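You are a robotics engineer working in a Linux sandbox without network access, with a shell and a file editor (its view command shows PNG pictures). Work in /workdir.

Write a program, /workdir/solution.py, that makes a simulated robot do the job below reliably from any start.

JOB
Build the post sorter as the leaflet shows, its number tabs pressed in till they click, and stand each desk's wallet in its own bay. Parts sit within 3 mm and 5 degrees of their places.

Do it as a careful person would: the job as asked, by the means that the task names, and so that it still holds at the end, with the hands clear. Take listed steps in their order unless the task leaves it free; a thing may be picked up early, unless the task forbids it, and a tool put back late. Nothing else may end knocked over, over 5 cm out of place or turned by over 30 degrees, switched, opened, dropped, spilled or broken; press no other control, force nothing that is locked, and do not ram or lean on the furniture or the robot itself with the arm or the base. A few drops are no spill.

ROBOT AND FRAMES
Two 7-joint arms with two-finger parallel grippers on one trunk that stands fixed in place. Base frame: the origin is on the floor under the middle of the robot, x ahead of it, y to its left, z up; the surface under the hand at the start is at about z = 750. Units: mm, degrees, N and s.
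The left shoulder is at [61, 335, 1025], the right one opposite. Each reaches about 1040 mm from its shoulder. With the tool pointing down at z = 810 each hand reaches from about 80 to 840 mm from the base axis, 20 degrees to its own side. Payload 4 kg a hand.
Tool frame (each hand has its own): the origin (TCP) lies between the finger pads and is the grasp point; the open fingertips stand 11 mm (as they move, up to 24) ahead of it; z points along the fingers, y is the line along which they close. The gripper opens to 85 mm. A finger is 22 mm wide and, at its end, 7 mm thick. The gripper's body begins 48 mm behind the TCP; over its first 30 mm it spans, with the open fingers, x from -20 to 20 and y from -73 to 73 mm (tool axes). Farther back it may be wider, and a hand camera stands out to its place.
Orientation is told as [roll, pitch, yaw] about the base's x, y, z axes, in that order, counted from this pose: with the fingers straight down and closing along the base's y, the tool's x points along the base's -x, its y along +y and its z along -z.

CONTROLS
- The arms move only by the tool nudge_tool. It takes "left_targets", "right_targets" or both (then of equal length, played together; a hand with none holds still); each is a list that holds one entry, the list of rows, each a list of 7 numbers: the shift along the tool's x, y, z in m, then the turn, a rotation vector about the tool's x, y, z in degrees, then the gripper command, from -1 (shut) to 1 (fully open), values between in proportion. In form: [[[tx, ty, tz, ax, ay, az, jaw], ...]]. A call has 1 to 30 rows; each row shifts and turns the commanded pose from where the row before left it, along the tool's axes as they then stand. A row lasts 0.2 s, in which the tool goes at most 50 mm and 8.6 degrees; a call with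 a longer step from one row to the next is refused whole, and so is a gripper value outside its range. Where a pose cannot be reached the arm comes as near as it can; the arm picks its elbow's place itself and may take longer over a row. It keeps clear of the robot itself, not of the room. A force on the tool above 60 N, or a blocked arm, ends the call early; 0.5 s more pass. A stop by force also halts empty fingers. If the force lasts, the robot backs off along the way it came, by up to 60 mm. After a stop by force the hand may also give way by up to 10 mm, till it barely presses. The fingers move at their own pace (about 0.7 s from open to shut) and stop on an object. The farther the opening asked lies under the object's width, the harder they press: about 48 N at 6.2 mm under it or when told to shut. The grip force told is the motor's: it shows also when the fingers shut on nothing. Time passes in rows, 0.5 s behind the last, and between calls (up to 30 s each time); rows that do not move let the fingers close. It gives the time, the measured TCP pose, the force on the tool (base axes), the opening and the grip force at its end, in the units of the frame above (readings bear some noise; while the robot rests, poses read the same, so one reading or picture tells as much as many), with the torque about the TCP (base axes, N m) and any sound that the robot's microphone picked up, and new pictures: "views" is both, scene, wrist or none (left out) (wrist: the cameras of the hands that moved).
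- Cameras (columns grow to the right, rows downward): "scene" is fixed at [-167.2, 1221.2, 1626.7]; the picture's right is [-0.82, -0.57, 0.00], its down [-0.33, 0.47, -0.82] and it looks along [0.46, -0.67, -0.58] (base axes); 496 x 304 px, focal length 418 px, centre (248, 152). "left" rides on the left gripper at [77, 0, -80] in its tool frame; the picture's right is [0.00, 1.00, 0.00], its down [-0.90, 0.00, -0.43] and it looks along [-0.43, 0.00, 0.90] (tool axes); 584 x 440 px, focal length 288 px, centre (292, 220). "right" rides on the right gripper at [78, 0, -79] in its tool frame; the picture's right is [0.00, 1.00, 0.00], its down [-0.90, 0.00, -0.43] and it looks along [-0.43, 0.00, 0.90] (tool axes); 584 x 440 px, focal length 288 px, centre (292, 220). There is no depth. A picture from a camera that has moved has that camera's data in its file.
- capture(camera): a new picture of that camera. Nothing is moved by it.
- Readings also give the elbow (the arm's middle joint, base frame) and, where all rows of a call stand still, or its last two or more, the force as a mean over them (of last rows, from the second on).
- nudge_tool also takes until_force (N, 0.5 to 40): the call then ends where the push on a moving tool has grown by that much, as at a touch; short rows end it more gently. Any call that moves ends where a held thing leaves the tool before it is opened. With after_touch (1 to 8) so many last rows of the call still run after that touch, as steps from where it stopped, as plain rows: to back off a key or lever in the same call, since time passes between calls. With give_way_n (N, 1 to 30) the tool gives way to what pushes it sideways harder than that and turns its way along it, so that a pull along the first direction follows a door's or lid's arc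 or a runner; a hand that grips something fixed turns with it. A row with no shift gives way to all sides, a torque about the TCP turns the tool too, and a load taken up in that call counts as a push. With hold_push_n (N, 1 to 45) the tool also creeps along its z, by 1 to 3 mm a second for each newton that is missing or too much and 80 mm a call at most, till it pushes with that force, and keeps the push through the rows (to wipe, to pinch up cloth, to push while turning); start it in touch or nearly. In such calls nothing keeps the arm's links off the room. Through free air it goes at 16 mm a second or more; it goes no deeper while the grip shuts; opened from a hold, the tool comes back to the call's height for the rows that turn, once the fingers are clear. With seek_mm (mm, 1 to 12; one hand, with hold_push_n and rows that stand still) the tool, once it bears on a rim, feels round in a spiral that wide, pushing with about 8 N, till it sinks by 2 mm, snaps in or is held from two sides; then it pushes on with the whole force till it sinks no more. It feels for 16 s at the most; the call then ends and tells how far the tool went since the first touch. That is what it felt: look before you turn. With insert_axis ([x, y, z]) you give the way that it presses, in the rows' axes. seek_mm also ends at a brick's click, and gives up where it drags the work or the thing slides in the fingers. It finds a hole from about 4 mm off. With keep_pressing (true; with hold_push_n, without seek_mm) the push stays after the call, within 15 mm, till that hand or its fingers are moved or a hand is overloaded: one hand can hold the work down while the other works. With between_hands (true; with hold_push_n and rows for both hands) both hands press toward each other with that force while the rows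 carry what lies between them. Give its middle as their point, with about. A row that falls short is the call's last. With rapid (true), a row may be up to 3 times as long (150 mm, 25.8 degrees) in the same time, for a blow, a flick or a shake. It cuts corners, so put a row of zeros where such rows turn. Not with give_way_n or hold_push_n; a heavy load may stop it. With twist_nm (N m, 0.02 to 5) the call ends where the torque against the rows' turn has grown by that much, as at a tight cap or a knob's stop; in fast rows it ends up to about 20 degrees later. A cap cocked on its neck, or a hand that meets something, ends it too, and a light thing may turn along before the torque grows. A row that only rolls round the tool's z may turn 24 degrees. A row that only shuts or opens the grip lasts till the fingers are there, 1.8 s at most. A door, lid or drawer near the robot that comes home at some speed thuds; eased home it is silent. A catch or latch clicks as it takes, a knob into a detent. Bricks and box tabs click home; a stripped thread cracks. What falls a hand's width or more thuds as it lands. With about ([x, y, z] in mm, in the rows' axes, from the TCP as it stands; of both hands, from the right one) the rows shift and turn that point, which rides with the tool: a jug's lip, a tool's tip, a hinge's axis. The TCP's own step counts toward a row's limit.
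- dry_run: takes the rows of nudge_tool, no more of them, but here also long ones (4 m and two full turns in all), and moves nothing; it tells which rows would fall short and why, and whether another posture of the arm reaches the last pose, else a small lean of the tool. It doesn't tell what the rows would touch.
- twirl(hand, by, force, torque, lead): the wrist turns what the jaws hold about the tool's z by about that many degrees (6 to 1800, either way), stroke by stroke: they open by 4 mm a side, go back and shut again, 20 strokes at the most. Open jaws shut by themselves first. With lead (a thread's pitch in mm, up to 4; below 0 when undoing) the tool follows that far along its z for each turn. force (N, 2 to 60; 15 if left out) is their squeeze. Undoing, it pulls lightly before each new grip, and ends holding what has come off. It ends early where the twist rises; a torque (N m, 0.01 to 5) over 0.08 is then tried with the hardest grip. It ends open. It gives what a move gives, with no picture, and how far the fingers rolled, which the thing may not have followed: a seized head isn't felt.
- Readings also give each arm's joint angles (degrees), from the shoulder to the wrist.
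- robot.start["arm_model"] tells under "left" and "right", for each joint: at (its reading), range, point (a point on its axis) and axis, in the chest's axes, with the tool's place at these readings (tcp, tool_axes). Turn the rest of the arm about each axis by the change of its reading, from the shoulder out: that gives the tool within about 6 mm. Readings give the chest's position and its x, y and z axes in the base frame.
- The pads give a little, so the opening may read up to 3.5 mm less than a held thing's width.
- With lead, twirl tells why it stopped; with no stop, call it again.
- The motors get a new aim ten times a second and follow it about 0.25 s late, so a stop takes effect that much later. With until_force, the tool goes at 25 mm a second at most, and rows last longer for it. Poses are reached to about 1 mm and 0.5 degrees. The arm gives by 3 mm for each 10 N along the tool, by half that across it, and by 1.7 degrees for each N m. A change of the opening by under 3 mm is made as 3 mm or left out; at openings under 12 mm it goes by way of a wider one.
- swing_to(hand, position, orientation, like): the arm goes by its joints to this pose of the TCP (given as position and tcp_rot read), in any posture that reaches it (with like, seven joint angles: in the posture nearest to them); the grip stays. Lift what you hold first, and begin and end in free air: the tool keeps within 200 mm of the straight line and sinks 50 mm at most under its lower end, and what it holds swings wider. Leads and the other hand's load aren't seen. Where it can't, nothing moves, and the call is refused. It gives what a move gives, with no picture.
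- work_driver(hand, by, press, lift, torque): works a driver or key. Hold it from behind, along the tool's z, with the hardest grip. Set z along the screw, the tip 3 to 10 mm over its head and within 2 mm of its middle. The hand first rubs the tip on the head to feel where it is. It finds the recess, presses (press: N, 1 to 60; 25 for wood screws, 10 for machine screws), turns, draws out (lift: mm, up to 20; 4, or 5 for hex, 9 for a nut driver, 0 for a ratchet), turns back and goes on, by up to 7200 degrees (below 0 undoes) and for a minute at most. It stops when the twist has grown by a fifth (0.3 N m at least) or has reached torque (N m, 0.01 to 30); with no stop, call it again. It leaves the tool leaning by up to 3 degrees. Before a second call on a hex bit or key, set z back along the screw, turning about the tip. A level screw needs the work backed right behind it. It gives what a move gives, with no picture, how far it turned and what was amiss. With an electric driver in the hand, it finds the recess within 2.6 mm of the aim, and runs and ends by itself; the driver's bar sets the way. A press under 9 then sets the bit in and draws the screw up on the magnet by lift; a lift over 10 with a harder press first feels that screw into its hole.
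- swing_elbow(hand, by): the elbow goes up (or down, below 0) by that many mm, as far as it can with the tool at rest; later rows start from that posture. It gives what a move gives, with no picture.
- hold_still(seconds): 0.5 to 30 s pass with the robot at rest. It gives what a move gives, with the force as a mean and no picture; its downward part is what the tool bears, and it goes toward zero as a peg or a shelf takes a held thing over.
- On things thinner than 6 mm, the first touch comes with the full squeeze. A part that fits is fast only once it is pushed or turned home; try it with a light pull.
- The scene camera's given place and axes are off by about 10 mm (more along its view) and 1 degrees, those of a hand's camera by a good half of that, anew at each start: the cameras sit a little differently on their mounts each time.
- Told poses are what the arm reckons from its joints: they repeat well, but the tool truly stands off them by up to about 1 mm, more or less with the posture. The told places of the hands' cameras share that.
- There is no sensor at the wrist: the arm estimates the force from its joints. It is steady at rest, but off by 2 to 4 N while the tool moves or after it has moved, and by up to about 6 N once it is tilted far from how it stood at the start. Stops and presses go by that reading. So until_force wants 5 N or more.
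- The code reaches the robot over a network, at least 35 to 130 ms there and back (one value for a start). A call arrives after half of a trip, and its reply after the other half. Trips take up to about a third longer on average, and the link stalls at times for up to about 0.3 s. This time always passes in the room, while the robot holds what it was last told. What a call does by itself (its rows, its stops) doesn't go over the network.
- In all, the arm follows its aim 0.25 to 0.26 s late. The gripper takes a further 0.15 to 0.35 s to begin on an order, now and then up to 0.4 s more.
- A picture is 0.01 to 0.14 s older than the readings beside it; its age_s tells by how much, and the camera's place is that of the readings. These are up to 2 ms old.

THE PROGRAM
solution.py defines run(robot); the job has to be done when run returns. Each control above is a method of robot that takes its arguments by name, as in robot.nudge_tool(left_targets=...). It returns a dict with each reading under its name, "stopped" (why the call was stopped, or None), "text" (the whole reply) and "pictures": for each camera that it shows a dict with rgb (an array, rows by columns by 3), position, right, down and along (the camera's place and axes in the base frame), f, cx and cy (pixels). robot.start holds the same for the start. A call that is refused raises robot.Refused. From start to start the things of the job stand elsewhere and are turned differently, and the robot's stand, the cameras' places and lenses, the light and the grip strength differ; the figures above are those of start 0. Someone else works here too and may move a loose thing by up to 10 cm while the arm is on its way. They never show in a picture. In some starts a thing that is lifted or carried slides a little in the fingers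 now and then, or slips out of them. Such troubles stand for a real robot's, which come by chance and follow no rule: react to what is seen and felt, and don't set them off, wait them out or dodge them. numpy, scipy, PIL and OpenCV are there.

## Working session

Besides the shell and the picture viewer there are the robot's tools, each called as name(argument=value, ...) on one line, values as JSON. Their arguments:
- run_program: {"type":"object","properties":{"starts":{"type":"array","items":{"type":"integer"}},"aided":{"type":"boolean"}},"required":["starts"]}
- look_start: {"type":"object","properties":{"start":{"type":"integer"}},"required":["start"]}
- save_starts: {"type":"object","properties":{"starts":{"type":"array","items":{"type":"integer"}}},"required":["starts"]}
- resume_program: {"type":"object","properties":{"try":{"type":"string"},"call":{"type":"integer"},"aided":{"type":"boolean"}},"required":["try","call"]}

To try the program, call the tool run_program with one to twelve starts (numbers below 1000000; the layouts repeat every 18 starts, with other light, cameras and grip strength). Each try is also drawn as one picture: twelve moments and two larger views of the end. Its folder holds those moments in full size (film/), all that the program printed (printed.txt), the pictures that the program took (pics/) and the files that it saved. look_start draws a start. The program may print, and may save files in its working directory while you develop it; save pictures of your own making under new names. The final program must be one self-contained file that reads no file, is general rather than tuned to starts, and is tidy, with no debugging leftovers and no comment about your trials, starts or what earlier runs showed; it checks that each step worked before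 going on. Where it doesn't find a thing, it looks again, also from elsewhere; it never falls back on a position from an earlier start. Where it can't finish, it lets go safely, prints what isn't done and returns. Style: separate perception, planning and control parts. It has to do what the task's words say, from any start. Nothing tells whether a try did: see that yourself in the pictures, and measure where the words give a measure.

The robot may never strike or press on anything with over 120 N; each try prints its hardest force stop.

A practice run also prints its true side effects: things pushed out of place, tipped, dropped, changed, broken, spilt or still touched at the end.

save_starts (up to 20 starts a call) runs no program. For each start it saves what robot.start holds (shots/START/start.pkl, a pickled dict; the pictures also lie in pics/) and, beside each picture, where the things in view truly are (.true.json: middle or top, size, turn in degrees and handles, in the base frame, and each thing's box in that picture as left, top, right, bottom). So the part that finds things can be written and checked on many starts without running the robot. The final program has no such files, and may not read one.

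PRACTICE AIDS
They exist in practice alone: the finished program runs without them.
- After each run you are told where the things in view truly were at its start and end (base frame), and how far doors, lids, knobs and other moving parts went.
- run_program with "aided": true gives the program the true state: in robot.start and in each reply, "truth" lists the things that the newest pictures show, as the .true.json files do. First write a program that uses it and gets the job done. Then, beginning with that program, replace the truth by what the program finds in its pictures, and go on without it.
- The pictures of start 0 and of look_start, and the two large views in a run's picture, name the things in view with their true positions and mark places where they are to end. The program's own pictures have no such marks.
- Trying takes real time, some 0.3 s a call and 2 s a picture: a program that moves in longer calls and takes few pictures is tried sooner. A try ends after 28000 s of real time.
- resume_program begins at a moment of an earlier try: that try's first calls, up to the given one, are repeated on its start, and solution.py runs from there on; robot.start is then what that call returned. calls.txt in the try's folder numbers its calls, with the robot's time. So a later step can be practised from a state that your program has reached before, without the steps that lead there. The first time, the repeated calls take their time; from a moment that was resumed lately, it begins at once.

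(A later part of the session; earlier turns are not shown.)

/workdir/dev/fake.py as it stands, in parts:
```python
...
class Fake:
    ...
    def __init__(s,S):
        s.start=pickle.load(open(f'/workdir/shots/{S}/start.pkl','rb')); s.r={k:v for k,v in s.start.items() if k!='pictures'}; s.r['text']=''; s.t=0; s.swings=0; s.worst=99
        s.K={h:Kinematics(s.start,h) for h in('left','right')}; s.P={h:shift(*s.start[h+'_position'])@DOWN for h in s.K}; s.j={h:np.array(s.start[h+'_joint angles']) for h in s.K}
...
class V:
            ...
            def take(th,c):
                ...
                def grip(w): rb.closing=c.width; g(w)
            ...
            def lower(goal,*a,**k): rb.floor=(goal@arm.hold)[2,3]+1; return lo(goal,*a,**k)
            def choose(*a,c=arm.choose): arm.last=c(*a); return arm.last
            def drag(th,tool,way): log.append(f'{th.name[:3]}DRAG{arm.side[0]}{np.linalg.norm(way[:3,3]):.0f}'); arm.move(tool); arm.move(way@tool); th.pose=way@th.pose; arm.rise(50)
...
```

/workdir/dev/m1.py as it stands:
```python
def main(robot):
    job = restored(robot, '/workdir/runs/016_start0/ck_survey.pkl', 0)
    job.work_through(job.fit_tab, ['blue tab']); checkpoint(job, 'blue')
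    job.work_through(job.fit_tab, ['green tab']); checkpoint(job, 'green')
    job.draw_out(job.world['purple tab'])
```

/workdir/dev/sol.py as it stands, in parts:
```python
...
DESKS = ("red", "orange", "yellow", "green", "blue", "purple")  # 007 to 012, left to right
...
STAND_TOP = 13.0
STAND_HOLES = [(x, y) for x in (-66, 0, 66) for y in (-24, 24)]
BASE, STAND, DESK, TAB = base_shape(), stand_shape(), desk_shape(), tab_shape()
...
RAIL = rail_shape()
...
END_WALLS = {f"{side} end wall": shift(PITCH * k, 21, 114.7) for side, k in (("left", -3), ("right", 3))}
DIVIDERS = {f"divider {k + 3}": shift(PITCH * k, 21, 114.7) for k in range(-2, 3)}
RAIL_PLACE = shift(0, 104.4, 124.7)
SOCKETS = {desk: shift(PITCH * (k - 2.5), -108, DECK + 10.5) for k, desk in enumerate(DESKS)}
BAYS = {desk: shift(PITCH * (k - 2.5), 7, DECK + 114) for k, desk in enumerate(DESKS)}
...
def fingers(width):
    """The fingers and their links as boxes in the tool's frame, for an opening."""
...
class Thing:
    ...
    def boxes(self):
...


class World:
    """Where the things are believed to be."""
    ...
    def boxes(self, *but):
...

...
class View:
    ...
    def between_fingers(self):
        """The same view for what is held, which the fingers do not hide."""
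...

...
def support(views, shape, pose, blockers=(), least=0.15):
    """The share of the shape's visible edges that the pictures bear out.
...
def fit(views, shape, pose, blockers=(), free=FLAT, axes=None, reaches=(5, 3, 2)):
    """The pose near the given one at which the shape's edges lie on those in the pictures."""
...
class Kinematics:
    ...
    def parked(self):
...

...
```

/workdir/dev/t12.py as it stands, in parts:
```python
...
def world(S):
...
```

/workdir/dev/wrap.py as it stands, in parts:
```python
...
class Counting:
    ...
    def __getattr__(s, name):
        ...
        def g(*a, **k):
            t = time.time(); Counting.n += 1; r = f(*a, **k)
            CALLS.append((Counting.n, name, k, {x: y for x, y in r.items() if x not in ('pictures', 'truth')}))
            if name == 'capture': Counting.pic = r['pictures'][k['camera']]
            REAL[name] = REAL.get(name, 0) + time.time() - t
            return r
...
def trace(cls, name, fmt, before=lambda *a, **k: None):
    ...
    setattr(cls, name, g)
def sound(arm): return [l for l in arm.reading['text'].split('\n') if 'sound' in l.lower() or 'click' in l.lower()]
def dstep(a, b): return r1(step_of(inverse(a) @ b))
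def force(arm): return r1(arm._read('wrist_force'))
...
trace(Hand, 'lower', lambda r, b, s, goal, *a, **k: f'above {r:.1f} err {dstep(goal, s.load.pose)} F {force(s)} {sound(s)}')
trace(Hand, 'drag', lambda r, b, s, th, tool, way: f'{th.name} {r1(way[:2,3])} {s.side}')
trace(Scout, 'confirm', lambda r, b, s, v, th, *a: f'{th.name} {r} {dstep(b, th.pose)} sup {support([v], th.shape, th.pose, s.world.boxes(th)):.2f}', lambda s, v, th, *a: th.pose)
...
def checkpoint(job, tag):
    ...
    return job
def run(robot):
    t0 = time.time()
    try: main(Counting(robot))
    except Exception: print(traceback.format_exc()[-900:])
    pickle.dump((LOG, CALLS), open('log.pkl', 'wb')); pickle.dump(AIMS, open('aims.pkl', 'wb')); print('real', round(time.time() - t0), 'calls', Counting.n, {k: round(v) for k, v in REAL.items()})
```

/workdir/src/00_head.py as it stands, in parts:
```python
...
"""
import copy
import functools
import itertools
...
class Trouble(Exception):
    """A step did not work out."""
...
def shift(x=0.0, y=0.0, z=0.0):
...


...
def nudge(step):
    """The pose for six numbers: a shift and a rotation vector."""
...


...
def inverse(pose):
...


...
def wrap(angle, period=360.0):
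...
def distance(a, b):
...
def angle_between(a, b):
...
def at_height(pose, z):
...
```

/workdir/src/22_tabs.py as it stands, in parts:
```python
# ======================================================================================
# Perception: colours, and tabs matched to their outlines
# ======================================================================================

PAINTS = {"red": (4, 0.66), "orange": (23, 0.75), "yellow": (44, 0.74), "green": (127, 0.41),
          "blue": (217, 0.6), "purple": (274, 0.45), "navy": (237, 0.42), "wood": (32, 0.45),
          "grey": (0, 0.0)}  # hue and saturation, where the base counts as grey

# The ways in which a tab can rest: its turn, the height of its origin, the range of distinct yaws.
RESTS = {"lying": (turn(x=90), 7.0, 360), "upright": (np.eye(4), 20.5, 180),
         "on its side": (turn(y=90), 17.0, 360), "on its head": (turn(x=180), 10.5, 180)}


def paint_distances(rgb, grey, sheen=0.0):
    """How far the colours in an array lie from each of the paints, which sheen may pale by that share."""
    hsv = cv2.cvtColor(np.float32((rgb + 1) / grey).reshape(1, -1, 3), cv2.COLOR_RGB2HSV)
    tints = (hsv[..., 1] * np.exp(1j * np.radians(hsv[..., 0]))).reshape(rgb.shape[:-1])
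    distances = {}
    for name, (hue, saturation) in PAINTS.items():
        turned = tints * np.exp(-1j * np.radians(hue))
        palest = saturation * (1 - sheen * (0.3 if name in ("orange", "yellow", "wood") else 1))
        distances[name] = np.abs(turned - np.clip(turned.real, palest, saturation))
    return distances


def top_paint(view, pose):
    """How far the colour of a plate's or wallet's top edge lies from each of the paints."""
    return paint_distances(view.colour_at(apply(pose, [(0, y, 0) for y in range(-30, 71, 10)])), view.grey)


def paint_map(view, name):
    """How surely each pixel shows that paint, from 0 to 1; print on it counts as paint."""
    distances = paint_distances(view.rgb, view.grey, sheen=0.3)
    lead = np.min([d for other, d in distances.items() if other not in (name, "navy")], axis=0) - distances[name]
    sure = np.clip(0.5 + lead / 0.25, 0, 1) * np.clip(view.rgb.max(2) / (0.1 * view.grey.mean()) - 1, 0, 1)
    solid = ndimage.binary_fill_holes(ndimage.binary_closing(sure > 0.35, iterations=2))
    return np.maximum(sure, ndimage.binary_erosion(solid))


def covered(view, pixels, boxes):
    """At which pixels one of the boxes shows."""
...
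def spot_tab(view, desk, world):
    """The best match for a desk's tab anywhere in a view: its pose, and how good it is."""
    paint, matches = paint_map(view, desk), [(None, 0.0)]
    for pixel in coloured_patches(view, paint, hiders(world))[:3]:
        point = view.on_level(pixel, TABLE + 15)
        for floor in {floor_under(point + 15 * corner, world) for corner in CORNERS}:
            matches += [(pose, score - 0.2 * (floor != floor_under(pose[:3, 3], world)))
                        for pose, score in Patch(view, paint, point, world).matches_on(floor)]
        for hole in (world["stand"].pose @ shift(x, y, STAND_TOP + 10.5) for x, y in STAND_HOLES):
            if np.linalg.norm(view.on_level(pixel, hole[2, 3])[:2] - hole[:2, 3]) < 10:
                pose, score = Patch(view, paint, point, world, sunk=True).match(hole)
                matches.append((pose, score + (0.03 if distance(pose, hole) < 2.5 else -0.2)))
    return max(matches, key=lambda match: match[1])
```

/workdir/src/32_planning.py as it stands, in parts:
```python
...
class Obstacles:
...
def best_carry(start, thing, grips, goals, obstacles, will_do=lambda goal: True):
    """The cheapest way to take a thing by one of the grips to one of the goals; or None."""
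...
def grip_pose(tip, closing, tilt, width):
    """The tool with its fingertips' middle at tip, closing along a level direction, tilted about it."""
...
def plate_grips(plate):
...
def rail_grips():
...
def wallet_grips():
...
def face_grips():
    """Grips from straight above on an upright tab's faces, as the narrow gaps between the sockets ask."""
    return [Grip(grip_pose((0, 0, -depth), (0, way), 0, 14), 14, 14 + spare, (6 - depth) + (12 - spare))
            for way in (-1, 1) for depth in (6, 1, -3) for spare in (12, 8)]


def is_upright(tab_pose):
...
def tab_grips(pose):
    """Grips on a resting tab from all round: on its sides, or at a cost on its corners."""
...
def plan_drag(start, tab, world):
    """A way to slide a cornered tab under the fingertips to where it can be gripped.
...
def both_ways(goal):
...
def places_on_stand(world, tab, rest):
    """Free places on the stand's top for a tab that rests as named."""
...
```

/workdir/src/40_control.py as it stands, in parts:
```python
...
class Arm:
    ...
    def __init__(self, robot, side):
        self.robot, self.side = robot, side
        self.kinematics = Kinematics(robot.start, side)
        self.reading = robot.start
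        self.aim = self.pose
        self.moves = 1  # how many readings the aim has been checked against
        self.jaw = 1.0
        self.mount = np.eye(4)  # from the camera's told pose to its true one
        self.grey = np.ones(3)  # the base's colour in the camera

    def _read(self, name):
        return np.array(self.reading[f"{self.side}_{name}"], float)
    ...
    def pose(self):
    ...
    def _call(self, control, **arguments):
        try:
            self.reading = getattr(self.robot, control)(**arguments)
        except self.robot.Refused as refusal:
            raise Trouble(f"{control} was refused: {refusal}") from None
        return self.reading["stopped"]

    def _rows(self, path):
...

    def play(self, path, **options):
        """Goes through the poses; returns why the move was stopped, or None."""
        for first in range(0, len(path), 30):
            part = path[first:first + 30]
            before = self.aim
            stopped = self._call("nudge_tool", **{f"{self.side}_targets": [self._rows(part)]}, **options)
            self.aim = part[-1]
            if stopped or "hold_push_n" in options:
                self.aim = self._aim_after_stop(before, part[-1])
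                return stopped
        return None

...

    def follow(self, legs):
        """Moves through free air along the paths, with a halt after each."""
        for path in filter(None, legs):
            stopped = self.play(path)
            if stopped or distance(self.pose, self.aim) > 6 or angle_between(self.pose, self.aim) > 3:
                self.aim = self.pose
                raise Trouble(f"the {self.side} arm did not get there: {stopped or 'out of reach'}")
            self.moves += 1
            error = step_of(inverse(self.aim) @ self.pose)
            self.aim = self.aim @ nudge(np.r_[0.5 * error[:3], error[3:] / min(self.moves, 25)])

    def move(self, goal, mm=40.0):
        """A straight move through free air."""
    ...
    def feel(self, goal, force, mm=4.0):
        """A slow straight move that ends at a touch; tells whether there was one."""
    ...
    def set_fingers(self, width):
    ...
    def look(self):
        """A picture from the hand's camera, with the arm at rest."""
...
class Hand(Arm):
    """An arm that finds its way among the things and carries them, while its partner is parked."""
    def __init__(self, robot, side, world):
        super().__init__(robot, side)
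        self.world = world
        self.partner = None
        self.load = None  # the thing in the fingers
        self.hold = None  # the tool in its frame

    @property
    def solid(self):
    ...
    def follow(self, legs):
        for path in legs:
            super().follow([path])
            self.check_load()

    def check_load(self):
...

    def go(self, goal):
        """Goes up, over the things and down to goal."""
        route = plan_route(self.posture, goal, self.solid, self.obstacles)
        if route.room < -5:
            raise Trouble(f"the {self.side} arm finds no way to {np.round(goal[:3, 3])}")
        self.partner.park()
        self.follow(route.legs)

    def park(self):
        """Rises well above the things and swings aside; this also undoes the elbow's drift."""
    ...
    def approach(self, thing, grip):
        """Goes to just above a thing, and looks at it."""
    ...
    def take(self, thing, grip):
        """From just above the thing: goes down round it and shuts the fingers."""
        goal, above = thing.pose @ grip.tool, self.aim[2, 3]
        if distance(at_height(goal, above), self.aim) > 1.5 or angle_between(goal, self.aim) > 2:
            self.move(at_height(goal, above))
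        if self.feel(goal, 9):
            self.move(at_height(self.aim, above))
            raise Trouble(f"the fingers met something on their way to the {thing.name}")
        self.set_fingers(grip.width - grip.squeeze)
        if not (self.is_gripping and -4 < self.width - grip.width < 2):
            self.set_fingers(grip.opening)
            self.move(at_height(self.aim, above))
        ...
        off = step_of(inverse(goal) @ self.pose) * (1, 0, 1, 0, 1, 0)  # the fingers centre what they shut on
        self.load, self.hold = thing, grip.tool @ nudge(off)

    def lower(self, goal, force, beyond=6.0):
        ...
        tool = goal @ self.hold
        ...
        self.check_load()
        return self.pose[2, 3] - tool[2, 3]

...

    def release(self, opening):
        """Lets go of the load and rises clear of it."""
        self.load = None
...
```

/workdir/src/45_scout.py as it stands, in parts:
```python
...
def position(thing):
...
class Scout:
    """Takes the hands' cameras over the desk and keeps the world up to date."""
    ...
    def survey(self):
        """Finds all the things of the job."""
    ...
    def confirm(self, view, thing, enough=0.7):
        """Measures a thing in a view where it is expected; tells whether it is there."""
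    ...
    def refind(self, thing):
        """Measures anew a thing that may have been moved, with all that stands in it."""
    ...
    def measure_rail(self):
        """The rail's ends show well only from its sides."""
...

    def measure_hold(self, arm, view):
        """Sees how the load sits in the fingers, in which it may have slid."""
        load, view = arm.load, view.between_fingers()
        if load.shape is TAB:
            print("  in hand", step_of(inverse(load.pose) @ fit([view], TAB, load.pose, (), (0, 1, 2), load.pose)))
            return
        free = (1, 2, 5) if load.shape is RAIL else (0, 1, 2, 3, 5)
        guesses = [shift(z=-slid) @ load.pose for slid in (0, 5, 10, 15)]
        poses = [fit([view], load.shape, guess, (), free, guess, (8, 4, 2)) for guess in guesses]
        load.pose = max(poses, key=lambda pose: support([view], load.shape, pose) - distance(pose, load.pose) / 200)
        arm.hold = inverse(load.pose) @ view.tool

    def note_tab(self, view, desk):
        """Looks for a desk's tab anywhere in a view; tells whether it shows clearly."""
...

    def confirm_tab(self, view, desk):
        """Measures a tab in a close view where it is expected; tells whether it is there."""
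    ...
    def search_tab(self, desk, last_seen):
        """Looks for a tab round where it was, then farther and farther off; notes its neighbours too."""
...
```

View /workdir/v/a.png

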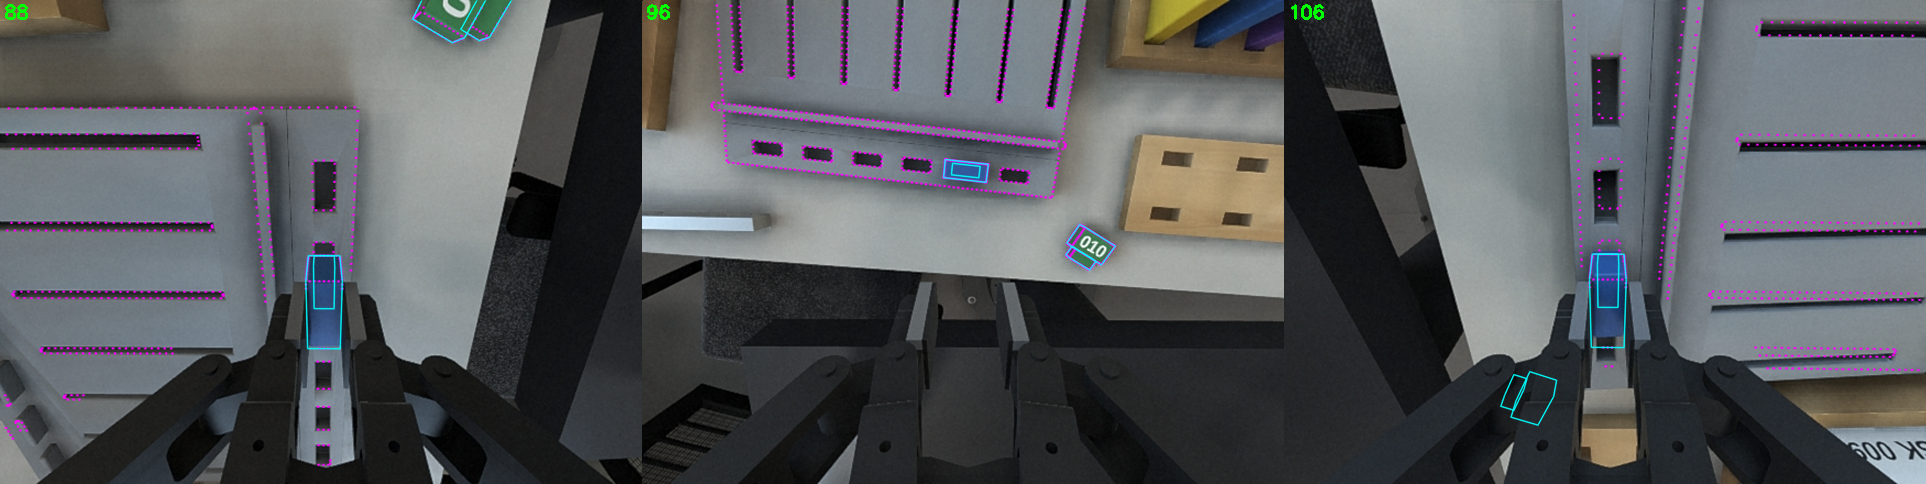

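```bash
cd /workdir
python3 - <<'P'
p='src/32_planning.py'; s=open(p).read()
s=s.replace("(6 - depth) + (12 - spare))\n            for way in (-1, 1) for depth in (6, 1, -3)","(3 - depth) + (12 - spare))\n            for way in (-1, 1) for depth in (3, 0, -3)")
open(p,'w').write(s)
p='src/40_control.py'; s=open(p).read()
s=s.replace('''        self.grey = np.ones(3)  # the base's colour in the camera
''','''        self.grey = np.ones(3)  # the base's colour in the camera
        self.sounds = ""  # all that was heard in this arm's moves
''')
s=s.replace('''        return self.reading["stopped"]
''','''        self.sounds += str(self.reading.get("heard", ""))
        return self.reading["stopped"]
''')
s=s.replace('''            if stopped or "hold_push_n" in options:''','''            if stopped:''')
s=s.replace('''        self.hold = None  # the tool in its frame
''','''        self.hold = None  # the tool in its frame
        self.origin = None  # its pose before it was taken
''')
a=s.index('    def follow(self, legs):\n        for path in legs'); b=s.index('    def go(self')
s=s[:a]+'''    def play(self, path, **options):
        stopped = super().play(path, **options)
        if self.load:
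            self.load.pose = self.pose @ inverse(self.hold)
            if not self.is_gripping:
                lost, self.load, self.aim = self.load, None, self.pose
                raise Trouble(f"the {lost.name} slipped out of the fingers")
        return stopped

'''+s[b:]
s=s.replace("        self.load, self.hold = thing, grip.tool @ nudge(off)","        self.load, self.hold, self.origin = thing, grip.tool @ nudge(off), thing.pose")
s=s.replace("        self.check_load()\n        return self.pose[2, 3] - tool","        return self.pose[2, 3] - tool")
s=s.replace('''    def release(self''','''    def press(self, tool, force):
        """Presses with the shut fingertips on what is right below them, at tool; returns how far above it stays."""
        self.set_fingers(0)
        self.move(shift(z=7) @ tool)
        self.feel(shift(z=-8 - 0.3 * force) @ tool, force, mm=2)
        above = self.pose[2, 3] - tool[2, 3]
        self.move(shift(z=7) @ tool)
        return above

    def release(self''')
open(p,'w').write(s)

p='src/45_scout.py'; s=open(p).read()
a=s.index('    def measure_hold'); b=s.index('    def note_tab')
s=s[:a]+'''    def measure_hold(self, arm, view):
        """Sees how the load sits in the fingers, in which it may have slid."""
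        load, view = arm.load, view.between_fingers()
        free = {TAB: (2,), RAIL: (1, 2, 5)}.get(load.shape, (0, 1, 2, 3, 5))
        guesses = [shift(z=-slid) @ load.pose for slid in (0, 4, 8, 12)]
        poses = [fit([view], load.shape, guess, (), free, guess, (8, 4, 2)) for guess in guesses]
        load.pose = max(poses, key=lambda pose: support([view], load.shape, pose) - distance(pose, load.pose) / 200)
        arm.hold = inverse(load.pose) @ view.tool

'''+s[b:]
open(p,'w').write(s)
p='src/22_tabs.py'; s=open(p).read()
s=s.replace('''        for hole in (world["stand"].pose @ shift(x, y, STAND_TOP + 10.5) for x, y in STAND_HOLES):
''','''        for hole in holes:
''').replace('''[(None, 0.0)]
''','''[(None, 0.0)]
    holes = [world["stand"].pose @ shift(x, y, STAND_TOP + 10.5) for x, y in STAND_HOLES]
    holes.append(world["base"].pose @ SOCKETS[desk])
''')
open(p,'w').write(s)
open('src/50_job.py','w').write('''# ======================================================================================
# The job
# ======================================================================================

ROUNDS = 6  # how often a step is tried
SEARCH = [(0, 0), (0, 0), (1.4, 0), (-1.4, 0), (0, 1.6), (0, -1.6), (2.8, 0), (-2.8, 0)]  # round a part's place


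def desk_of(thing):
    return thing.name.split()[0]


class Job:
    def __init__(self, robot):
        self.world = World()
        self.left, self.right = (Hand(robot, side, self.world) for side in ("left", "right"))
        self.left.partner, self.right.partner = self.right, self.left
        self.scout = Scout(self.world, self.left, self.right)
        self.stages = [(self.fit_plate, list(END_WALLS)), (self.fit_plate, list(DIVIDERS)),
                       (self.fit_rail, ["rail"]), (self.fit_tab, [f"{desk} tab" for desk in DESKS]),
                       (self.file_wallet, [f"{desk} wallet" for desk in DESKS])]

    def work_through(self, step, names):
        """Does the step for each of the things; what fails is tried again after the others."""
        for again in range(ROUNDS):
            for name in list(names):
                try:
                    step(self.world[name], again > 0)
                    names.remove(name)
                except Trouble as trouble:
                    print(f"{name}: {trouble}")
                    self.put_back()
        if names:
            raise Trouble(f"{ROUNDS} tries did not do for: {', '.join(names)}")

    def put_back(self):
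        """Sets down what a hand still holds: where it was taken, or else right below."""
        for arm in (self.left, self.right):
            with contextlib.suppress(Trouble):
                if arm.load:
                    arm.go(shift(z=30) @ arm.origin @ arm.hold)
            with contextlib.suppress(Trouble):
                if arm.load:
                    arm.lower(at_height(arm.load.pose, arm.origin[2, 3]), 8, beyond=25)
                    arm.release(arm.width + 12)

    def pick(self, arm, thing, grip):
        view = arm.approach(thing, grip)
        if thing.shape is TAB:
            is_there = self.scout.confirm_tab(view, desk_of(thing))
        else:
            is_there = self.scout.confirm(view, thing)
        if not is_there:
            raise Trouble(f"the {thing.name} is not where it was")
        arm.take(thing, grip)

    def mount(self, thing, carry, clear, force, proud=4.0):
        """Takes a part to the base, feels it into its place and lets go.

        clear is how high above its place the part is free of the sorter, proud how high it may stay.
        """
        if carry is None:
            raise Trouble(f"there is no way to carry the {thing.name}")
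        arm, base = self.left, self.world["base"]
        seat = inverse(base.pose) @ carry.goal
        self.pick(arm, thing, carry.grip)
        arm.go(shift(z=clear + 15) @ carry.goal @ arm.hold)
        for offset in SEARCH:
            view = arm.look()
            self.scout.measure_hold(arm, view)
            if not self.scout.confirm(view, base, 0.65):
                self.scout.refind(base)
                arm.go(shift(z=clear + 15) @ base.pose @ seat @ arm.hold)
            elif (arm.lower(base.pose @ shift(*offset) @ seat, force) < proud
                  and self.scout.confirm(arm.look(), base, 0.6)):
                arm.release(carry.grip.opening)
                thing.pose, thing.carrier = base.pose @ seat, base
                return
            else:
                arm.move(at_height(arm.aim, (base.pose @ seat @ arm.hold)[2, 3] + clear + 15), mm=20)
        raise Trouble(f"the {thing.name} does not go in")

    def check(self, thing):
        self.scout.confirm(self.left.look(), thing)

    def fit_plate(self, plate, again):
        if again:
            self.scout.refind(plate.carrier)
        goal = self.world["base"].pose @ (END_WALLS | DIVIDERS)[plate.name]
        self.mount(plate, self.left.choose(plate, plate_grips(plate), [goal]), 15, 18)
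        self.check(plate)

    def fit_rail(self, rail, again):
        if again:
            self.scout.refind(rail)
        self.scout.measure_rail()
        goals = both_ways(self.world["base"].pose @ RAIL_PLACE)
        self.mount(rail, self.left.choose(rail, rail_grips(), goals), 16, 15, proud=3)
        self.check(rail)

    def file_wallet(self, wallet, again):
        if again:
            self.scout.refind(wallet.carrier)
        goals = both_ways(self.world["base"].pose @ BAYS[desk_of(wallet)])
        self.mount(wallet, self.left.choose(wallet, wallet_grips(), goals), 96, 7)
        self.check(wallet)

    def fit_tab(self, tab, again):
        if again:
            self.scout.search_tab(desk_of(tab), position(tab))
        for _ in range(5):
            socket = self.world["base"].pose @ SOCKETS[desk_of(tab)]
            if distance(tab.pose, socket) < 4:
                return self.press_home(tab)
            if carry := is_upright(tab.pose) and self.left.choose(tab, face_grips(), both_ways(socket)):
                self.left.sounds = ""
                self.mount(tab, carry, 10, 15, proud=5.5)
            else:
                self.set_on_stand(tab)
        raise Trouble(f"the {tab.name} cannot be stood up")

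    def press_home(self, tab):
        """Presses a tab in its socket till it clicks."""
        arm, base = self.left, self.world["base"]
        socket = base.pose @ SOCKETS[desk_of(tab)]
        tool = min((socket @ grip_pose((0, 0, 10.5), (0, way), 0, 0) for way in (-1, 1)),
                   key=lambda tool: angle_between(tool, arm.aim))
        if np.linalg.norm((tool - arm.aim)[:2, 3]) > 6:
            arm.go(shift(z=35) @ tool)
        for force in (24, 40, 40):
            if "snap" in arm.sounds:
                break
            above = arm.press(tool, force)
        else:
            if "snap" not in arm.sounds and above > 1.3:
                raise Trouble(f"the {tab.name} does not click")
        arm.move(shift(z=35) @ tool)
        tab.pose, tab.carrier = socket, base
        self.scout.confirm_tab(arm.look(), desk_of(tab))

    def set_on_stand(self, tab):
        """Stands a tab on the stand; where it lies too awkwardly for that, lays it there handily."""
        upright, lying = (places_on_stand(self.world, tab, rest) for rest in ("upright", "lying"))
        obstacles, handy = Obstacles(self.world.boxes(tab)), {}

        def is_handy(pose):
            if id(pose) not in handy:
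                laid, start = Thing(tab.name, TAB, pose), self.left.kinematics.parked()
                grips = [grip for grip in tab_grips(pose) if grip.cost == 0]
                carry = best_carry(start, laid, grips, upright, obstacles)
                handy[id(pose)] = carry is not None and carry.cost < 4
            return handy[id(pose)]

        for wish, arm in itertools.product(([upright], [lying, is_handy]), (self.left, self.right)):
            if carry := arm.choose(tab, tab_grips(tab.pose), *wish):
                self.pick(arm, tab, carry.grip)
                arm.go(shift(z=20) @ carry.goal @ arm.hold)
                arm.lower(carry.goal, 6)
                arm.release(carry.grip.opening)
                tab.pose = carry.goal
                return
        self.draw_out(tab)

    def draw_out(self, tab):
        """Slides a tab out of a corner that is too tight for the open fingers."""
        for arm in (self.right, self.left):
            if drag := plan_drag(arm.kinematics.parked(), tab, self.world):
                arm.park()
                arm.set_fingers(0)
                arm.go(shift(z=50) @ drag[0])
                if not self.scout.confirm_tab(arm.look(), desk_of(tab)):
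                    raise Trouble(f"the {tab.name} is not where it was")
                arm.drag(tab, *drag)
                self.scout.confirm_tab(arm.look(), desk_of(tab))
                return
        raise Trouble(f"there is no way to take the {tab.name}")


def run(robot):
    job = Job(robot)
    try:
        job.scout.survey()
        for step, names in job.stages:
            job.work_through(step, names)
    except Trouble as trouble:
        print(f"Stopped: {trouble}")
    job.left.park()
''')
p='src/00_head.py'; s=open(p).read(); s=s.replace("import copy\n","import contextlib\nimport copy\n"); open(p,'w').write(s)
p='dev/wrap.py'; s=open(p).read()
s=s.replace("def sound(arm): return [l for l in arm.reading['text'].split('\\n') if 'sound' in l.lower() or 'click' in l.lower()]","def sound(arm): return arm.reading.get('heard', '')")
s=s.replace("trace(Hand, 'drag'","trace(Hand, 'press', lambda r, b, s, tool, f: f'{f} above {r:.1f} {s.sounds}')\ntrace(Hand, 'drag'")
s=s.replace("            if name == 'capture':","            if r.get('heard'): print(f'  {Counting.n} heard', r['heard'])\n            if name == 'capture':")
s=s.replace("def run(robot):\n","def run(robot):\n    import sys, builtins\n    out = open('trace.txt', 'w', buffering=1); brief = []\n    def p(*a):\n        builtins.print(*a, file=out)\n        if not str(a[0]).startswith(('  ', '==')): brief.append(' '.join(map(str, a)))\n    globals()['print'] = p\n")
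s=s.replace("; print('real', round(time.time() - t0)","; builtins.print('\\n'.join(brief)[-700:]); builtins.print('real', round(time.time() - t0)")
open(p,'w').write(s)
open('dev/m1.py','w').write('''def main(robot):
    job = Job(robot); job.scout.survey(); checkpoint(job, 'survey')
    for k, (step, names) in enumerate(job.stages):
        job.work_through(step, names); checkpoint(job, f's{k}')
    job.left.park()
''')
p='dev/fake.py'; s=open(p).read()
s=s.replace("s.r['text']='';","s.r['text']=''; s.r['heard']='snap';"); open(p,'w').write(s)
P
./build.sh dev/wrap.py dev/m1.py; cd dev; OMP_NUM_THREADS=1 python3 fake.py 0 0 4 | cut -c1-520
```

```text
 0/0 t=868 cpu=28 swings=8 worst=4 rai | redLt12(g2.4) redt45 red oraLt12 orat45 ora yelLt12 yelt45 yel greRt35 gre blut45[c8] blu purDRAGr120 purt45 pur | red ora yel gre blu pur |
 4/0 t=806 cpu=16 swings=4 worst=7 rai | redt35 red orat35 ora yelt35(g0.5) yel gret35 gre blut55 blu purL purt35 pur | redt15(g2.3)[c8] orat28[c13] yelt15(g2.3)[c8] gret15(g2.3)[c8] blut15(g2.3)[c8] purt15(g2.3)[c8] |
```

run_program(starts=[0,4])

```text
start 0: the program ran to its end; ended at 302 s after 217 calls; force stops 0; side effects: none; picture: runs/018_start0/film.png
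truly, at the start (base frame, mm): sorter base middle [463.0, 272.0, 766.0], turned -96.0 degrees; bay divider middle [543.0, 659.0, 809.0], turned -109.0 degrees; end wall middle [532.0, 628.0, 809.0], turned -109.0 degrees; bay divider middle [521.0, 597.0, 809.0], turned -109.0 degrees; bay divider middle [510.0, 566.0, 809.0], turned -109.0 degrees; end wall middle [500.0, 534.0, 809.0], turned -109.0 degrees; bay divider middle [489.0, 503.0, 809.0], turned -109.0 degrees; bay divider middle [478.0, 472.0, 809.0], turned -109.0 degrees; comb rail middle [305.0, 543.0, 763.0], turned -91.0 degrees; red post wallet middle [518.0, -39.0, 811.0], turned -93.0 degrees; orange post wallet middle [514.0, -115.0, 811.0], turned -93.0 degrees; yellow post wallet middle [525.0, 75.0, 811.0], turned -93.0 degrees; green post wallet middle [516.0, -77.0, 811.0], turned -93.0 degrees; blue post wallet middle [522.0, 37.0, 811.0], turned -93.0 degrees; purple post wallet middle [520.0, -1.0, 811.0], turned -93.0 degrees; red number tab middle [435.0, -204.0, 757.0], turned -156.0 degrees
truly, at the end (base frame, mm): sorter base middle [463.0, 272.0, 766.0], turned -96.0 degrees; bay divider middle [490.0, 353.0, 819.0], turned -96.0 degrees; end wall middle [497.0, 395.0, 811.0], turned -96.0 degrees; bay divider middle [521.0, 600.0, 809.0], turned -109.0 degrees; bay divider middle [510.0, 565.0, 809.0], turned -109.0 degrees; end wall middle [471.0, 144.0, 811.0], turned -96.0 degrees; bay divider middle [471.0, 189.0, 819.0], turned -96.0 degrees; bay divider middle [479.0, 228.0, 811.0], turned -96.0 degrees; comb rail middle [305.0, 543.0, 763.0], turned -91.0 degrees; red post wallet middle [518.0, -39.0, 811.0], turned -93.0 degrees; orange post wallet middle [514.0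, -115.0, 811.0], turned -93.0 degrees; yellow post wallet middle [525.0, 75.0, 811.0], turned -93.0 degrees; green post wallet middle [516.0, -77.0, 811.0], turned -93.0 degrees; blue post wallet middle [522.0, 37.0, 811.0], turned -93.0 degrees; purple post wallet middle [520.0, -1.0, 811.0], turned -93.0 degrees; red number tab middle [435.0, -204.0, 757.0], turned -156.0 degrees
s
divider 3: there is no way to carry the divider 3
divider 2: the divider 2 is not where it was
divider 3: there is no way to carry the divider 3
divider 2: the divider 2 is not where it was
divider 3: there is no way to carry the divider 3
Traceback (most recent call last):
  File "solution.py", line 1848, in run
    try: main(Counting(robot))
         ~~~~^^^^^^^^^^^^^^^^^
  File "solution.py", line 1856, in main
    job.work_through(step, names); checkpoint(job, f's{k}')
    ~~~~~~~~~~~~~~~~^^^^^^^^^^^^^
  File "solution.py", line 1623, in work_through
    raise Trouble(f"{ROUNDS} tries did not do for: {', '.join(names)}")
<run_path>.Trouble: 6 tries did not do for: divider 2, divider 3

real 419 calls 217 {'nudge_tool': 334, 'swing_to': 15, 'capture': 29}

start 4: the program ran to its end; ended at 378 s after 282 calls; force stops 0; side effects: none; picture: runs/018_start4/film.png
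truly, at the start (base frame, mm): sorter base middle [629.0, 325.0, 766.0], turned 2.0 degrees; bay divider middle [603.0, 694.0, 809.0], turned -92.0 degrees; end wall middle [602.0, 661.0, 809.0], turned -92.0 degrees; bay divider middle [601.0, 629.0, 809.0], turned -92.0 degrees; bay divider middle [600.0, 596.0, 809.0], turned -92.0 degrees; end wall middle [599.0, 563.0, 809.0], turned -92.0 degrees; bay divider middle [598.0, 530.0, 809.0], turned -92.0 degrees; bay divider middle [597.0, 497.0, 809.0], turned -92.0 degrees; comb rail middle [406.0, 594.0, 763.0], turned -90.0 degrees; red post wallet middle [707.0, -44.0, 811.0], turned -92.0 degrees; orange post wallet middle [705.0, -120.0, 811.0], turned -92.0 degrees; yellow post wallet middle [712.0, 70.0, 811.0], turned -92.0 degrees; green post wallet middle [706.0, -82.0, 811.0], turned -92.0 degrees; blue post wallet middle [710.0, 32.0, 811.0], turned -92.0 degrees; purple post wallet middle [709.0, -6.0, 811.0], turned -92.0 degrees; red number tab middle [510.0, -101.0, 757.0], turned -166.0 degrees
truly, at the end (base frame, mm): sorter base middle [629.0, 325.0, 766.0], turned 2.0 degrees; bay divider middle [547.0, 332.0, 819.0], turned 2.0 degrees; end wall middle [755.0, 351.0, 811.0], turned 2.0 degrees; bay divider middle [601.0, 628.0, 809.0], turned -91.0 degrees; bay divider middle [606.0, 601.0, 818.0], turned -92.0 degrees; end wall middle [503.0, 342.0, 811.0], turned 2.0 degrees; bay divider middle [671.0, 348.0, 811.0], turned 2.0 degrees; bay divider middle [713.0, 348.0, 811.0], turned 2.0 degrees; comb rail middle [406.0, 594.0, 763.0], turned -90.0 degrees; red post wallet middle [707.0, -44.0, 811.0], turned -92.0 degrees; orange post wallet middle [705.0, -120.0, 811.0], turned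 -92.0 degrees; yellow post wallet middle [712.0, 70.0, 811.0], turned -92.0 degrees; green post wallet middle [706.0, -82.0, 811.0], turned -92.0 degrees; blue post wallet middle [710.0, 32.0, 811.0], turned -92.0 degrees; purple post wallet middle [709.0, -6.0, 811.0], turned -92.0 degrees; red number tab middle [510.0, -101.0, 757.0], turned -166.0 degrees
s
divider 3: there is no way to carry the divider 3
divider 2: the divider 2 is not where it was
divider 3: there is no way to carry the divider 3
divider 2: the divider 2 is not where it was
divider 3: there is no way to carry the divider 3
Traceback (most recent call last):
  File "solution.py", line 1848, in run
    try: main(Counting(robot))
         ~~~~^^^^^^^^^^^^^^^^^
  File "solution.py", line 1856, in main
    job.work_through(step, names); checkpoint(job, f's{k}')
    ~~~~~~~~~~~~~~~~^^^^^^^^^^^^^
  File "solution.py", line 1623, in work_through
    raise Trouble(f"{ROUNDS} tries did not do for: {', '.join(names)}")
<run_path>.Trouble: 6 tries did not do for: divider 2, divider 3

real 559 calls 282 {'nudge_tool': 475, 'swing_to': 12, 'capture': 33}
```

```bash
cd /workdir && head -62 runs/018_start0/trace.txt | cut -c1-130; echo; grep -v "swing\|refind" runs/018_start4/trace.txt | head -70 | cut -c1-130
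```

```text
  2 swing right [0.9, -0.2, 1.2, 0.2, -0.3, -0.2, 0.5]
  51 swing left [0.6, -0.1, 1.0, 0.1, -0.4, -0.1, 0.4]
== checkpoint survey call 62 t=116.6
  66 swing right [-0.8, -0.1, -1.1, 0.2, 0.3, -0.2, -0.2]
  69 confirm left end wall True [-0.4, 0.1, 0.0, 0.0, 0.0, 0.0] sup 0.92
  71 take left end wall left tilt 0 w 6.0/6.0 cost 0 off [-0.0, -0.0, 0.6, 0.0, 0.0, -0.0] t=137
  76 measure_hold [0.2, 0.1, -0.4, -0.2, -0.0, -0.1]
  76 confirm base True [0.2, -0.5, 0.0, 0.0, 0.0, -0.2] sup 0.98
  78 lower above -0.1 err [-0.4, -0.1, -0.1, 0.2, 0.0, 0.1] F [-2.8, -2.0, 12.9] 
  80 confirm base True [0.3, 0.0, 0.0, 0.0, 0.0, -0.1] sup 0.94
  84 confirm left end wall True [-0.4, -0.2, 0.0, 0.0, 0.0, 0.3] sup 0.91
  89 confirm right end wall True [-0.1, 0.2, 0.0, 0.0, 0.0, 0.0] sup 0.93
  91 take right end wall left tilt 0 w 6.0/6.0 cost 0 off [0.4, 0.0, -0.1, 0.0, 0.0, 0.0] t=160
  96 measure_hold [0.5, 0.1, -0.3, -0.2, -0.0, -0.1]
  96 confirm base True [-0.3, 0.1, 0.0, 0.0, 0.0, 0.0] sup 0.96
  98 lower above -0.1 err [0.5, -0.2, -0.1, 0.3, 0.3, -0.2] F [-2.1, 0.5, 10.2] 
  100 confirm base True [0.2, -0.1, 0.0, 0.0, 0.0, 0.0] sup 0.96
  104 confirm right end wall True [-0.2, -0.1, 0.0, 0.0, 0.0, -0.0] sup 0.93
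== checkpoint s0 call 103 t=174.8
  110 confirm divider 1 True [0.0, 0.3, 0.0, 0.0, 0.0, -0.1] sup 0.93
  112 take divider 1 left tilt 0 w 4.0/4.0 cost 0 off [-0.1, 0.0, 0.0, -0.0, -0.4, 0.0] t=187
  117 measure_hold [0.6, -0.1, -4.9, 3.4, 0.0, 0.1]
  117 confirm base True [-0.1, 0.1, 0.0, 0.0, 0.0, 0.0] sup 0.90
  119 lower above 3.5 err [-0.2, 0.8, 3.5, -0.3, -0.1, 0.1] F [0.0, -0.1, 2.0] 
  121 confirm base True [0.0, -0.1, 0.0, 0.0, 0.0, -0.0] sup 0.91
  125 confirm divider 1 True [-0.2, -0.0, 0.0, 0.0, 0.0, -0.0] sup 0.79
  128 confirm divider 2 True [-0.2, 0.1, 0.0, 0.0, 0.0, -0.1] sup 0.93
  130 take divider 2 left tilt 0 w 4.0/4.0 cost 0 off [0.7, 0.0, -0.6, 0.0, -0.1, -0.0] t=209
divider 2: the divider 2 slipped out of the fingers
divider 3: there is no way to carry the divider 3
  137 confirm divider 4 True [-0.1, -0.1, 0.0, 0.0, 0.0, -0.1] sup 0.95
  139 take divider 4 left tilt 0 w 4.0/4.0 cost 0 off [-0.0, -0.0, -0.8, 0.0, 0.0, 0.0] t=222
  144 measure_hold [0.1, 0.1, 0.1, 0.6, -0.0, -0.1]
  144 confirm base True [-0.2, 0.0, 0.0, 0.0, 0.0, 0.0] sup 0.85
  146 lower above 0.3 err [0.1, 0.1, 0.3, 0.2, 0.2, 0.1] F [-2.9, 1.5, 13.7] 
  148 confirm base True [0.1, 0.1, 0.0, 0.0, 0.0, -0.1] sup 0.85
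  152 confirm divider 4 True [0.0, -0.2, 0.0, 0.0, 0.0, 0.1] sup 0.93
  157 confirm divider 5 True [-0.1, 0.3, 0.0, 0.0, 0.0, -0.1] sup 0.93
  159 take divider 5 left tilt 0 w 4.0/4.0 cost 0 off [0.4, -0.0, -0.2, 0.0, -0.0, 0.0] t=247
  164 measure_hold [0.6, -0.1, -13.1, 4.4, 0.0, 0.1]
  164 confirm base True [0.1, -0.1, 0.0, 0.0, 0.0, 0.1] sup 0.77
  166 lower above 2.3 err [0.2, 0.7, 2.3, 0.3, 0.1, -0.1] F [-2.1, -0.5, -1.0] 
  168 confirm base True [0.1, 0.2, 0.0, 0.0, 0.0, -0.1] sup 0.71
  172 confirm divider 5 False [0.0, 0.0, 0.0, 0.0, 0.0, 0.0] sup 0.19
  175 refind rack of walls [0.4, -0.1, 0.0, 0.0, 0.0, -0.1]
  178 confirm divider 2 False [0.0, 0.0, 0.0, 0.0, 0.0, 0.0] sup 0.31
divider 2: the divider 2 is not where it was
  181 refind rack of walls [-0.3, -0.1, 0.0, 0.0, 0.0, -0.0]
divider 3: there is no way to carry the divider 3
  184 refind rack of walls [-0.0, 0.0, 0.0, 0.0, 0.0, 0.0]
  187 confirm divider 2 False [0.0, 0.0, 0.0, 0.0, 0.0, 0.0] sup 0.23
divider 2: the divider 2 is not where it was
  190 refind rack of walls [0.3, 0.2, 0.0, 0.0, 0.0, 0.0]
divider 3: there is no way to carry the divider 3
  193 refind rack of walls [0.0, 0.0, 0.0, 0.0, 0.0, 0.0]
  196 confirm divider 2 False [0.0, 0.0, 0.0, 0.0, 0.0, 0.0] sup 0.25
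divider 2: the divider 2 is not where it was
  199 refind rack of walls [-0.4, -0.2, 0.0, 0.0, 0.0, -0.0]
divider 3: there is no way to carry the divider 3
  202 refind rack of walls [0.0, -0.1, 0.0, 0.0, 0.0, 0.0]
  205 confirm divider 2 False [0.0, 0.0, 0.0, 0.0, 0.0, 0.0] sup 0.21
divider 2: the divider 2 is not where it was

== checkpoint survey call 62 t=117.0
  69 confirm left end wall True [-0.2, 0.3, 0.0, 0.0, 0.0, 0.0] sup 0.90
  71 take left end wall left tilt 0 w 6.0/6.0 cost 0 off [0.1, -0.0, 0.3, -0.0, -0.1, 0.0] t=137
  76 measure_hold [-0.3, -0.3, -0.7, 0.4, -0.0, -0.0]
  76 confirm base True [-0.5, 0.3, 0.0, 0.0, 0.0, -0.0] sup 0.96
  78 lower above -0.0 err [0.8, -0.8, -0.0, 0.4, 0.2, 0.0] F [-2.9, -3.3, 11.1] 
  80 confirm base True [-0.0, -0.0, 0.0, 0.0, 0.0, 0.1] sup 0.99
  84 confirm left end wall True [0.0, -0.7, 0.0, 0.0, 0.0, -0.0] sup 0.93
  89 confirm right end wall True [-0.3, 0.2, 0.0, 0.0, 0.0, 0.0] sup 0.87
  91 take right end wall left tilt 0 w 6.0/6.0 cost 0 off [-0.1, 0.0, 0.7, -0.0, -0.1, -0.0] t=163
  96 measure_hold [-0.3, -0.1, -1.0, -0.1, 0.0, 0.0]
  96 confirm base True [-0.0, -0.2, 0.0, 0.0, 0.0, -0.1] sup 0.99
  98 lower above -0.9 err [0.4, -0.7, -0.9, 0.0, 0.0, 0.2] F [-0.3, -1.4, 7.1] 
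  100 confirm base True [0.1, -0.0, 0.0, 0.0, 0.0, -0.0] sup 0.89
  104 confirm right end wall True [-0.3, -0.6, 0.0, 0.0, 0.0, 0.1] sup 0.95
== checkpoint s0 call 103 t=178.4
  110 confirm divider 1 True [0.2, 0.3, 0.0, 0.0, 0.0, -0.1] sup 0.90
  112 take divider 1 left tilt 0 w 4.0/4.0 cost 0 off [-0.2, 0.0, -0.1, 0.0, -0.0, -0.0] t=190
  117 measure_hold [-0.5, -0.3, 0.4, 6.1, -0.0, -0.4]
  117 confirm base True [-0.2, -0.1, 0.0, 0.0, 0.0, 0.1] sup 0.95
  119 lower above 9.3 err [-0.3, -0.8, 9.3, 0.6, -0.2, -0.2] F [2.3, -0.6, 2.3] 
  122 measure_hold [-0.5, 1.9, -7.6, 10.3, -0.0, -0.5]
  122 confirm base True [-0.0, 0.7, 0.0, 0.0, 0.0, -0.0] sup 0.91
  124 lower above 3.4 err [0.1, -0.6, 3.4, 0.5, 0.1, -0.1] F [0.5, 1.5, 1.0] 
  126 confirm base True [0.2, -0.3, 0.0, 0.0, 0.0, 0.1] sup 0.82
  130 confirm divider 1 False [0.0, 0.0, 0.0, 0.0, 0.0, 0.0] sup 0.35
  133 confirm divider 2 True [-0.3, 0.3, 0.0, 0.0, 0.0, -0.0] sup 0.85
  135 take divider 2 left tilt 0 w 4.0/4.0 cost 0 off [-0.3, 0.0, -0.2, 0.0, 0.0, 0.0] t=220
  140 measure_hold [-0.0, -0.0, 1.4, 5.1, -0.0, -0.3]
  140 confirm base True [0.0, 0.0, 0.0, 0.0, 0.0, -0.0] sup 0.92
  142 lower above 9.8 err [0.6, -0.3, 9.8, 0.3, -0.0, -0.2] F [0.7, 0.2, 1.5] 
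  145 measure_hold [0.8, 1.6, 14.7, -12.6, 0.0, 0.8]
  145 confirm base True [-0.3, 0.4, 0.0, 0.0, 0.0, -0.0] sup 0.87
  147 lower above 26.2 err [0.6, 0.8, 26.3, -0.5, -0.3, 0.3] F [1.6, -1.3, 2.7] 
  150 measure_hold [0.2, -0.3, -0.8, 4.1, 0.0, -0.0]
  150 confirm base True [0.5, -0.4, 0.0, 0.0, 0.0, 0.0] sup 0.91
  152 lower above 27.0 err [-0.0, -1.3, 27.0, 0.3, 0.1, 0.2] F [0.5, 0.6, 1.5] 
  155 measure_hold [-0.0, 0.3, 3.6, -5.9, 0.0, 0.3]
  155 confirm base True [-0.3, -0.2, 0.0, 0.0, 0.0, -0.0] sup 0.90
  157 lower above 29.0 err [1.8, 1.2, 29.0, -0.4, -0.3, 0.5] F [2.4, 1.1, 2.3] 
  160 measure_hold [-0.3, 0.4, -2.2, 5.3, -0.0, -0.1]
  160 confirm base True [0.0, 0.2, 0.0, 0.0, 0.0, 0.1] sup 0.92
  162 lower above 27.3 err [-0.1, -0.7, 27.3, 0.6, -0.3, 0.3] F [2.5, -0.4, 0.3] 
  165 measure_hold [-0.0, -0.9, -0.6, 2.6, -0.0, -0.1]
  165 confirm base True [-0.1, -0.2, 0.0, 0.0, 0.0, -0.0] sup 0.93
  167 lower above 25.7 err [0.2, -1.5, 25.6, 0.6, -0.1, 0.4] F [2.8, 1.7, -1.0] 
  170 measure_hold [0.5, -0.7, 7.0, -5.1, 0.0, 0.6]
  170 confirm base True [0.0, 0.3, 0.0, 0.0, 0.0, 0.0] sup 0.92
  172 lower above 32.1 err [0.1, 3.7, 32.1, -0.4, 0.5, 0.6] F [1.4, -0.9, -0.2] 
  175 measure_hold [-0.4, 0.4, -7.5, 0.7, -0.0, -0.4]
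  175 confirm base True [0.1, -0.1, 0.0, 0.0, 0.0, 0.0] sup 0.92
  177 lower above 24.2 err [2.6, -0.3, 24.2, -0.3, -0.4, 0.6] F [3.8, 0.4, -0.6] 
divider 2: the divider 2 does not go in
  183 lower above 23.5 err [-0.2, -0.3, 23.6, -0.2, -0.2, 0.5] F [0.8, -0.1, 2.0] 
divider 3: there is no way to carry the divider 3
  191 confirm divider 4 True [0.0, 0.5, 0.0, 0.0, 0.0, 0.1] sup 0.85
  193 take divider 4 left tilt 1 w 4.0/4.0 cost 0 off [-0.6, 0.0, -0.2, 0.0, -0.4, -0.0] t=283
  198 measure_hold [-0.2, -0.1, -1.5, -0.1, -0.0, 0.1]
  198 confirm base True [0.1, -0.1, 0.0, 0.0, 0.0, -0.0] sup 0.83
  200 lower above -1.1 err [0.6, -1.0, -1.1, -0.0, 0.2, 0.2] F [-0.7, -1.7, 6.5] 
  202 confirm base True [-0.1, 0.0, 0.0, 0.0, 0.0, 0.0] sup 0.86
  206 confirm divider 4 True [0.4, -1.1, 0.0, 0.0, 0.0, 0.1] sup 0.92
  211 confirm divider 5 True [-0.0, 0.5, 0.0, 0.0, 0.0, 0.1] sup 0.85
  213 take divider 5 left tilt 0 w 4.0/4.0 cost 0 off [-0.2, 0.0, 0.1, 0.0, -0.1, -0.0] t=310
  218 measure_hold [0.1, -0.4, 1.9, 4.6, -0.0, -0.2]
  218 confirm base True [0.6, -0.1, 0.0, 0.0, 0.0, 0.0] sup 0.81
  220 lower above 10.1 err [0.3, -0.1, 10.1, -0.2, 0.1, 0.2] F [-1.1, 0.6, 1.3] 
  223 measure_hold [-0.0, -0.0, 0.2, -0.9, 0.0, 0.1]
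  223 confirm base True [-0.3, 0.4, 0.0, 0.0, 0.0, 0.0] sup 0.76
  225 lower above 10.5 err [0.6, 0.8, 10.5, -0.8, 0.4, 0.1] F [0.9, 0.0, 1.8] 
```

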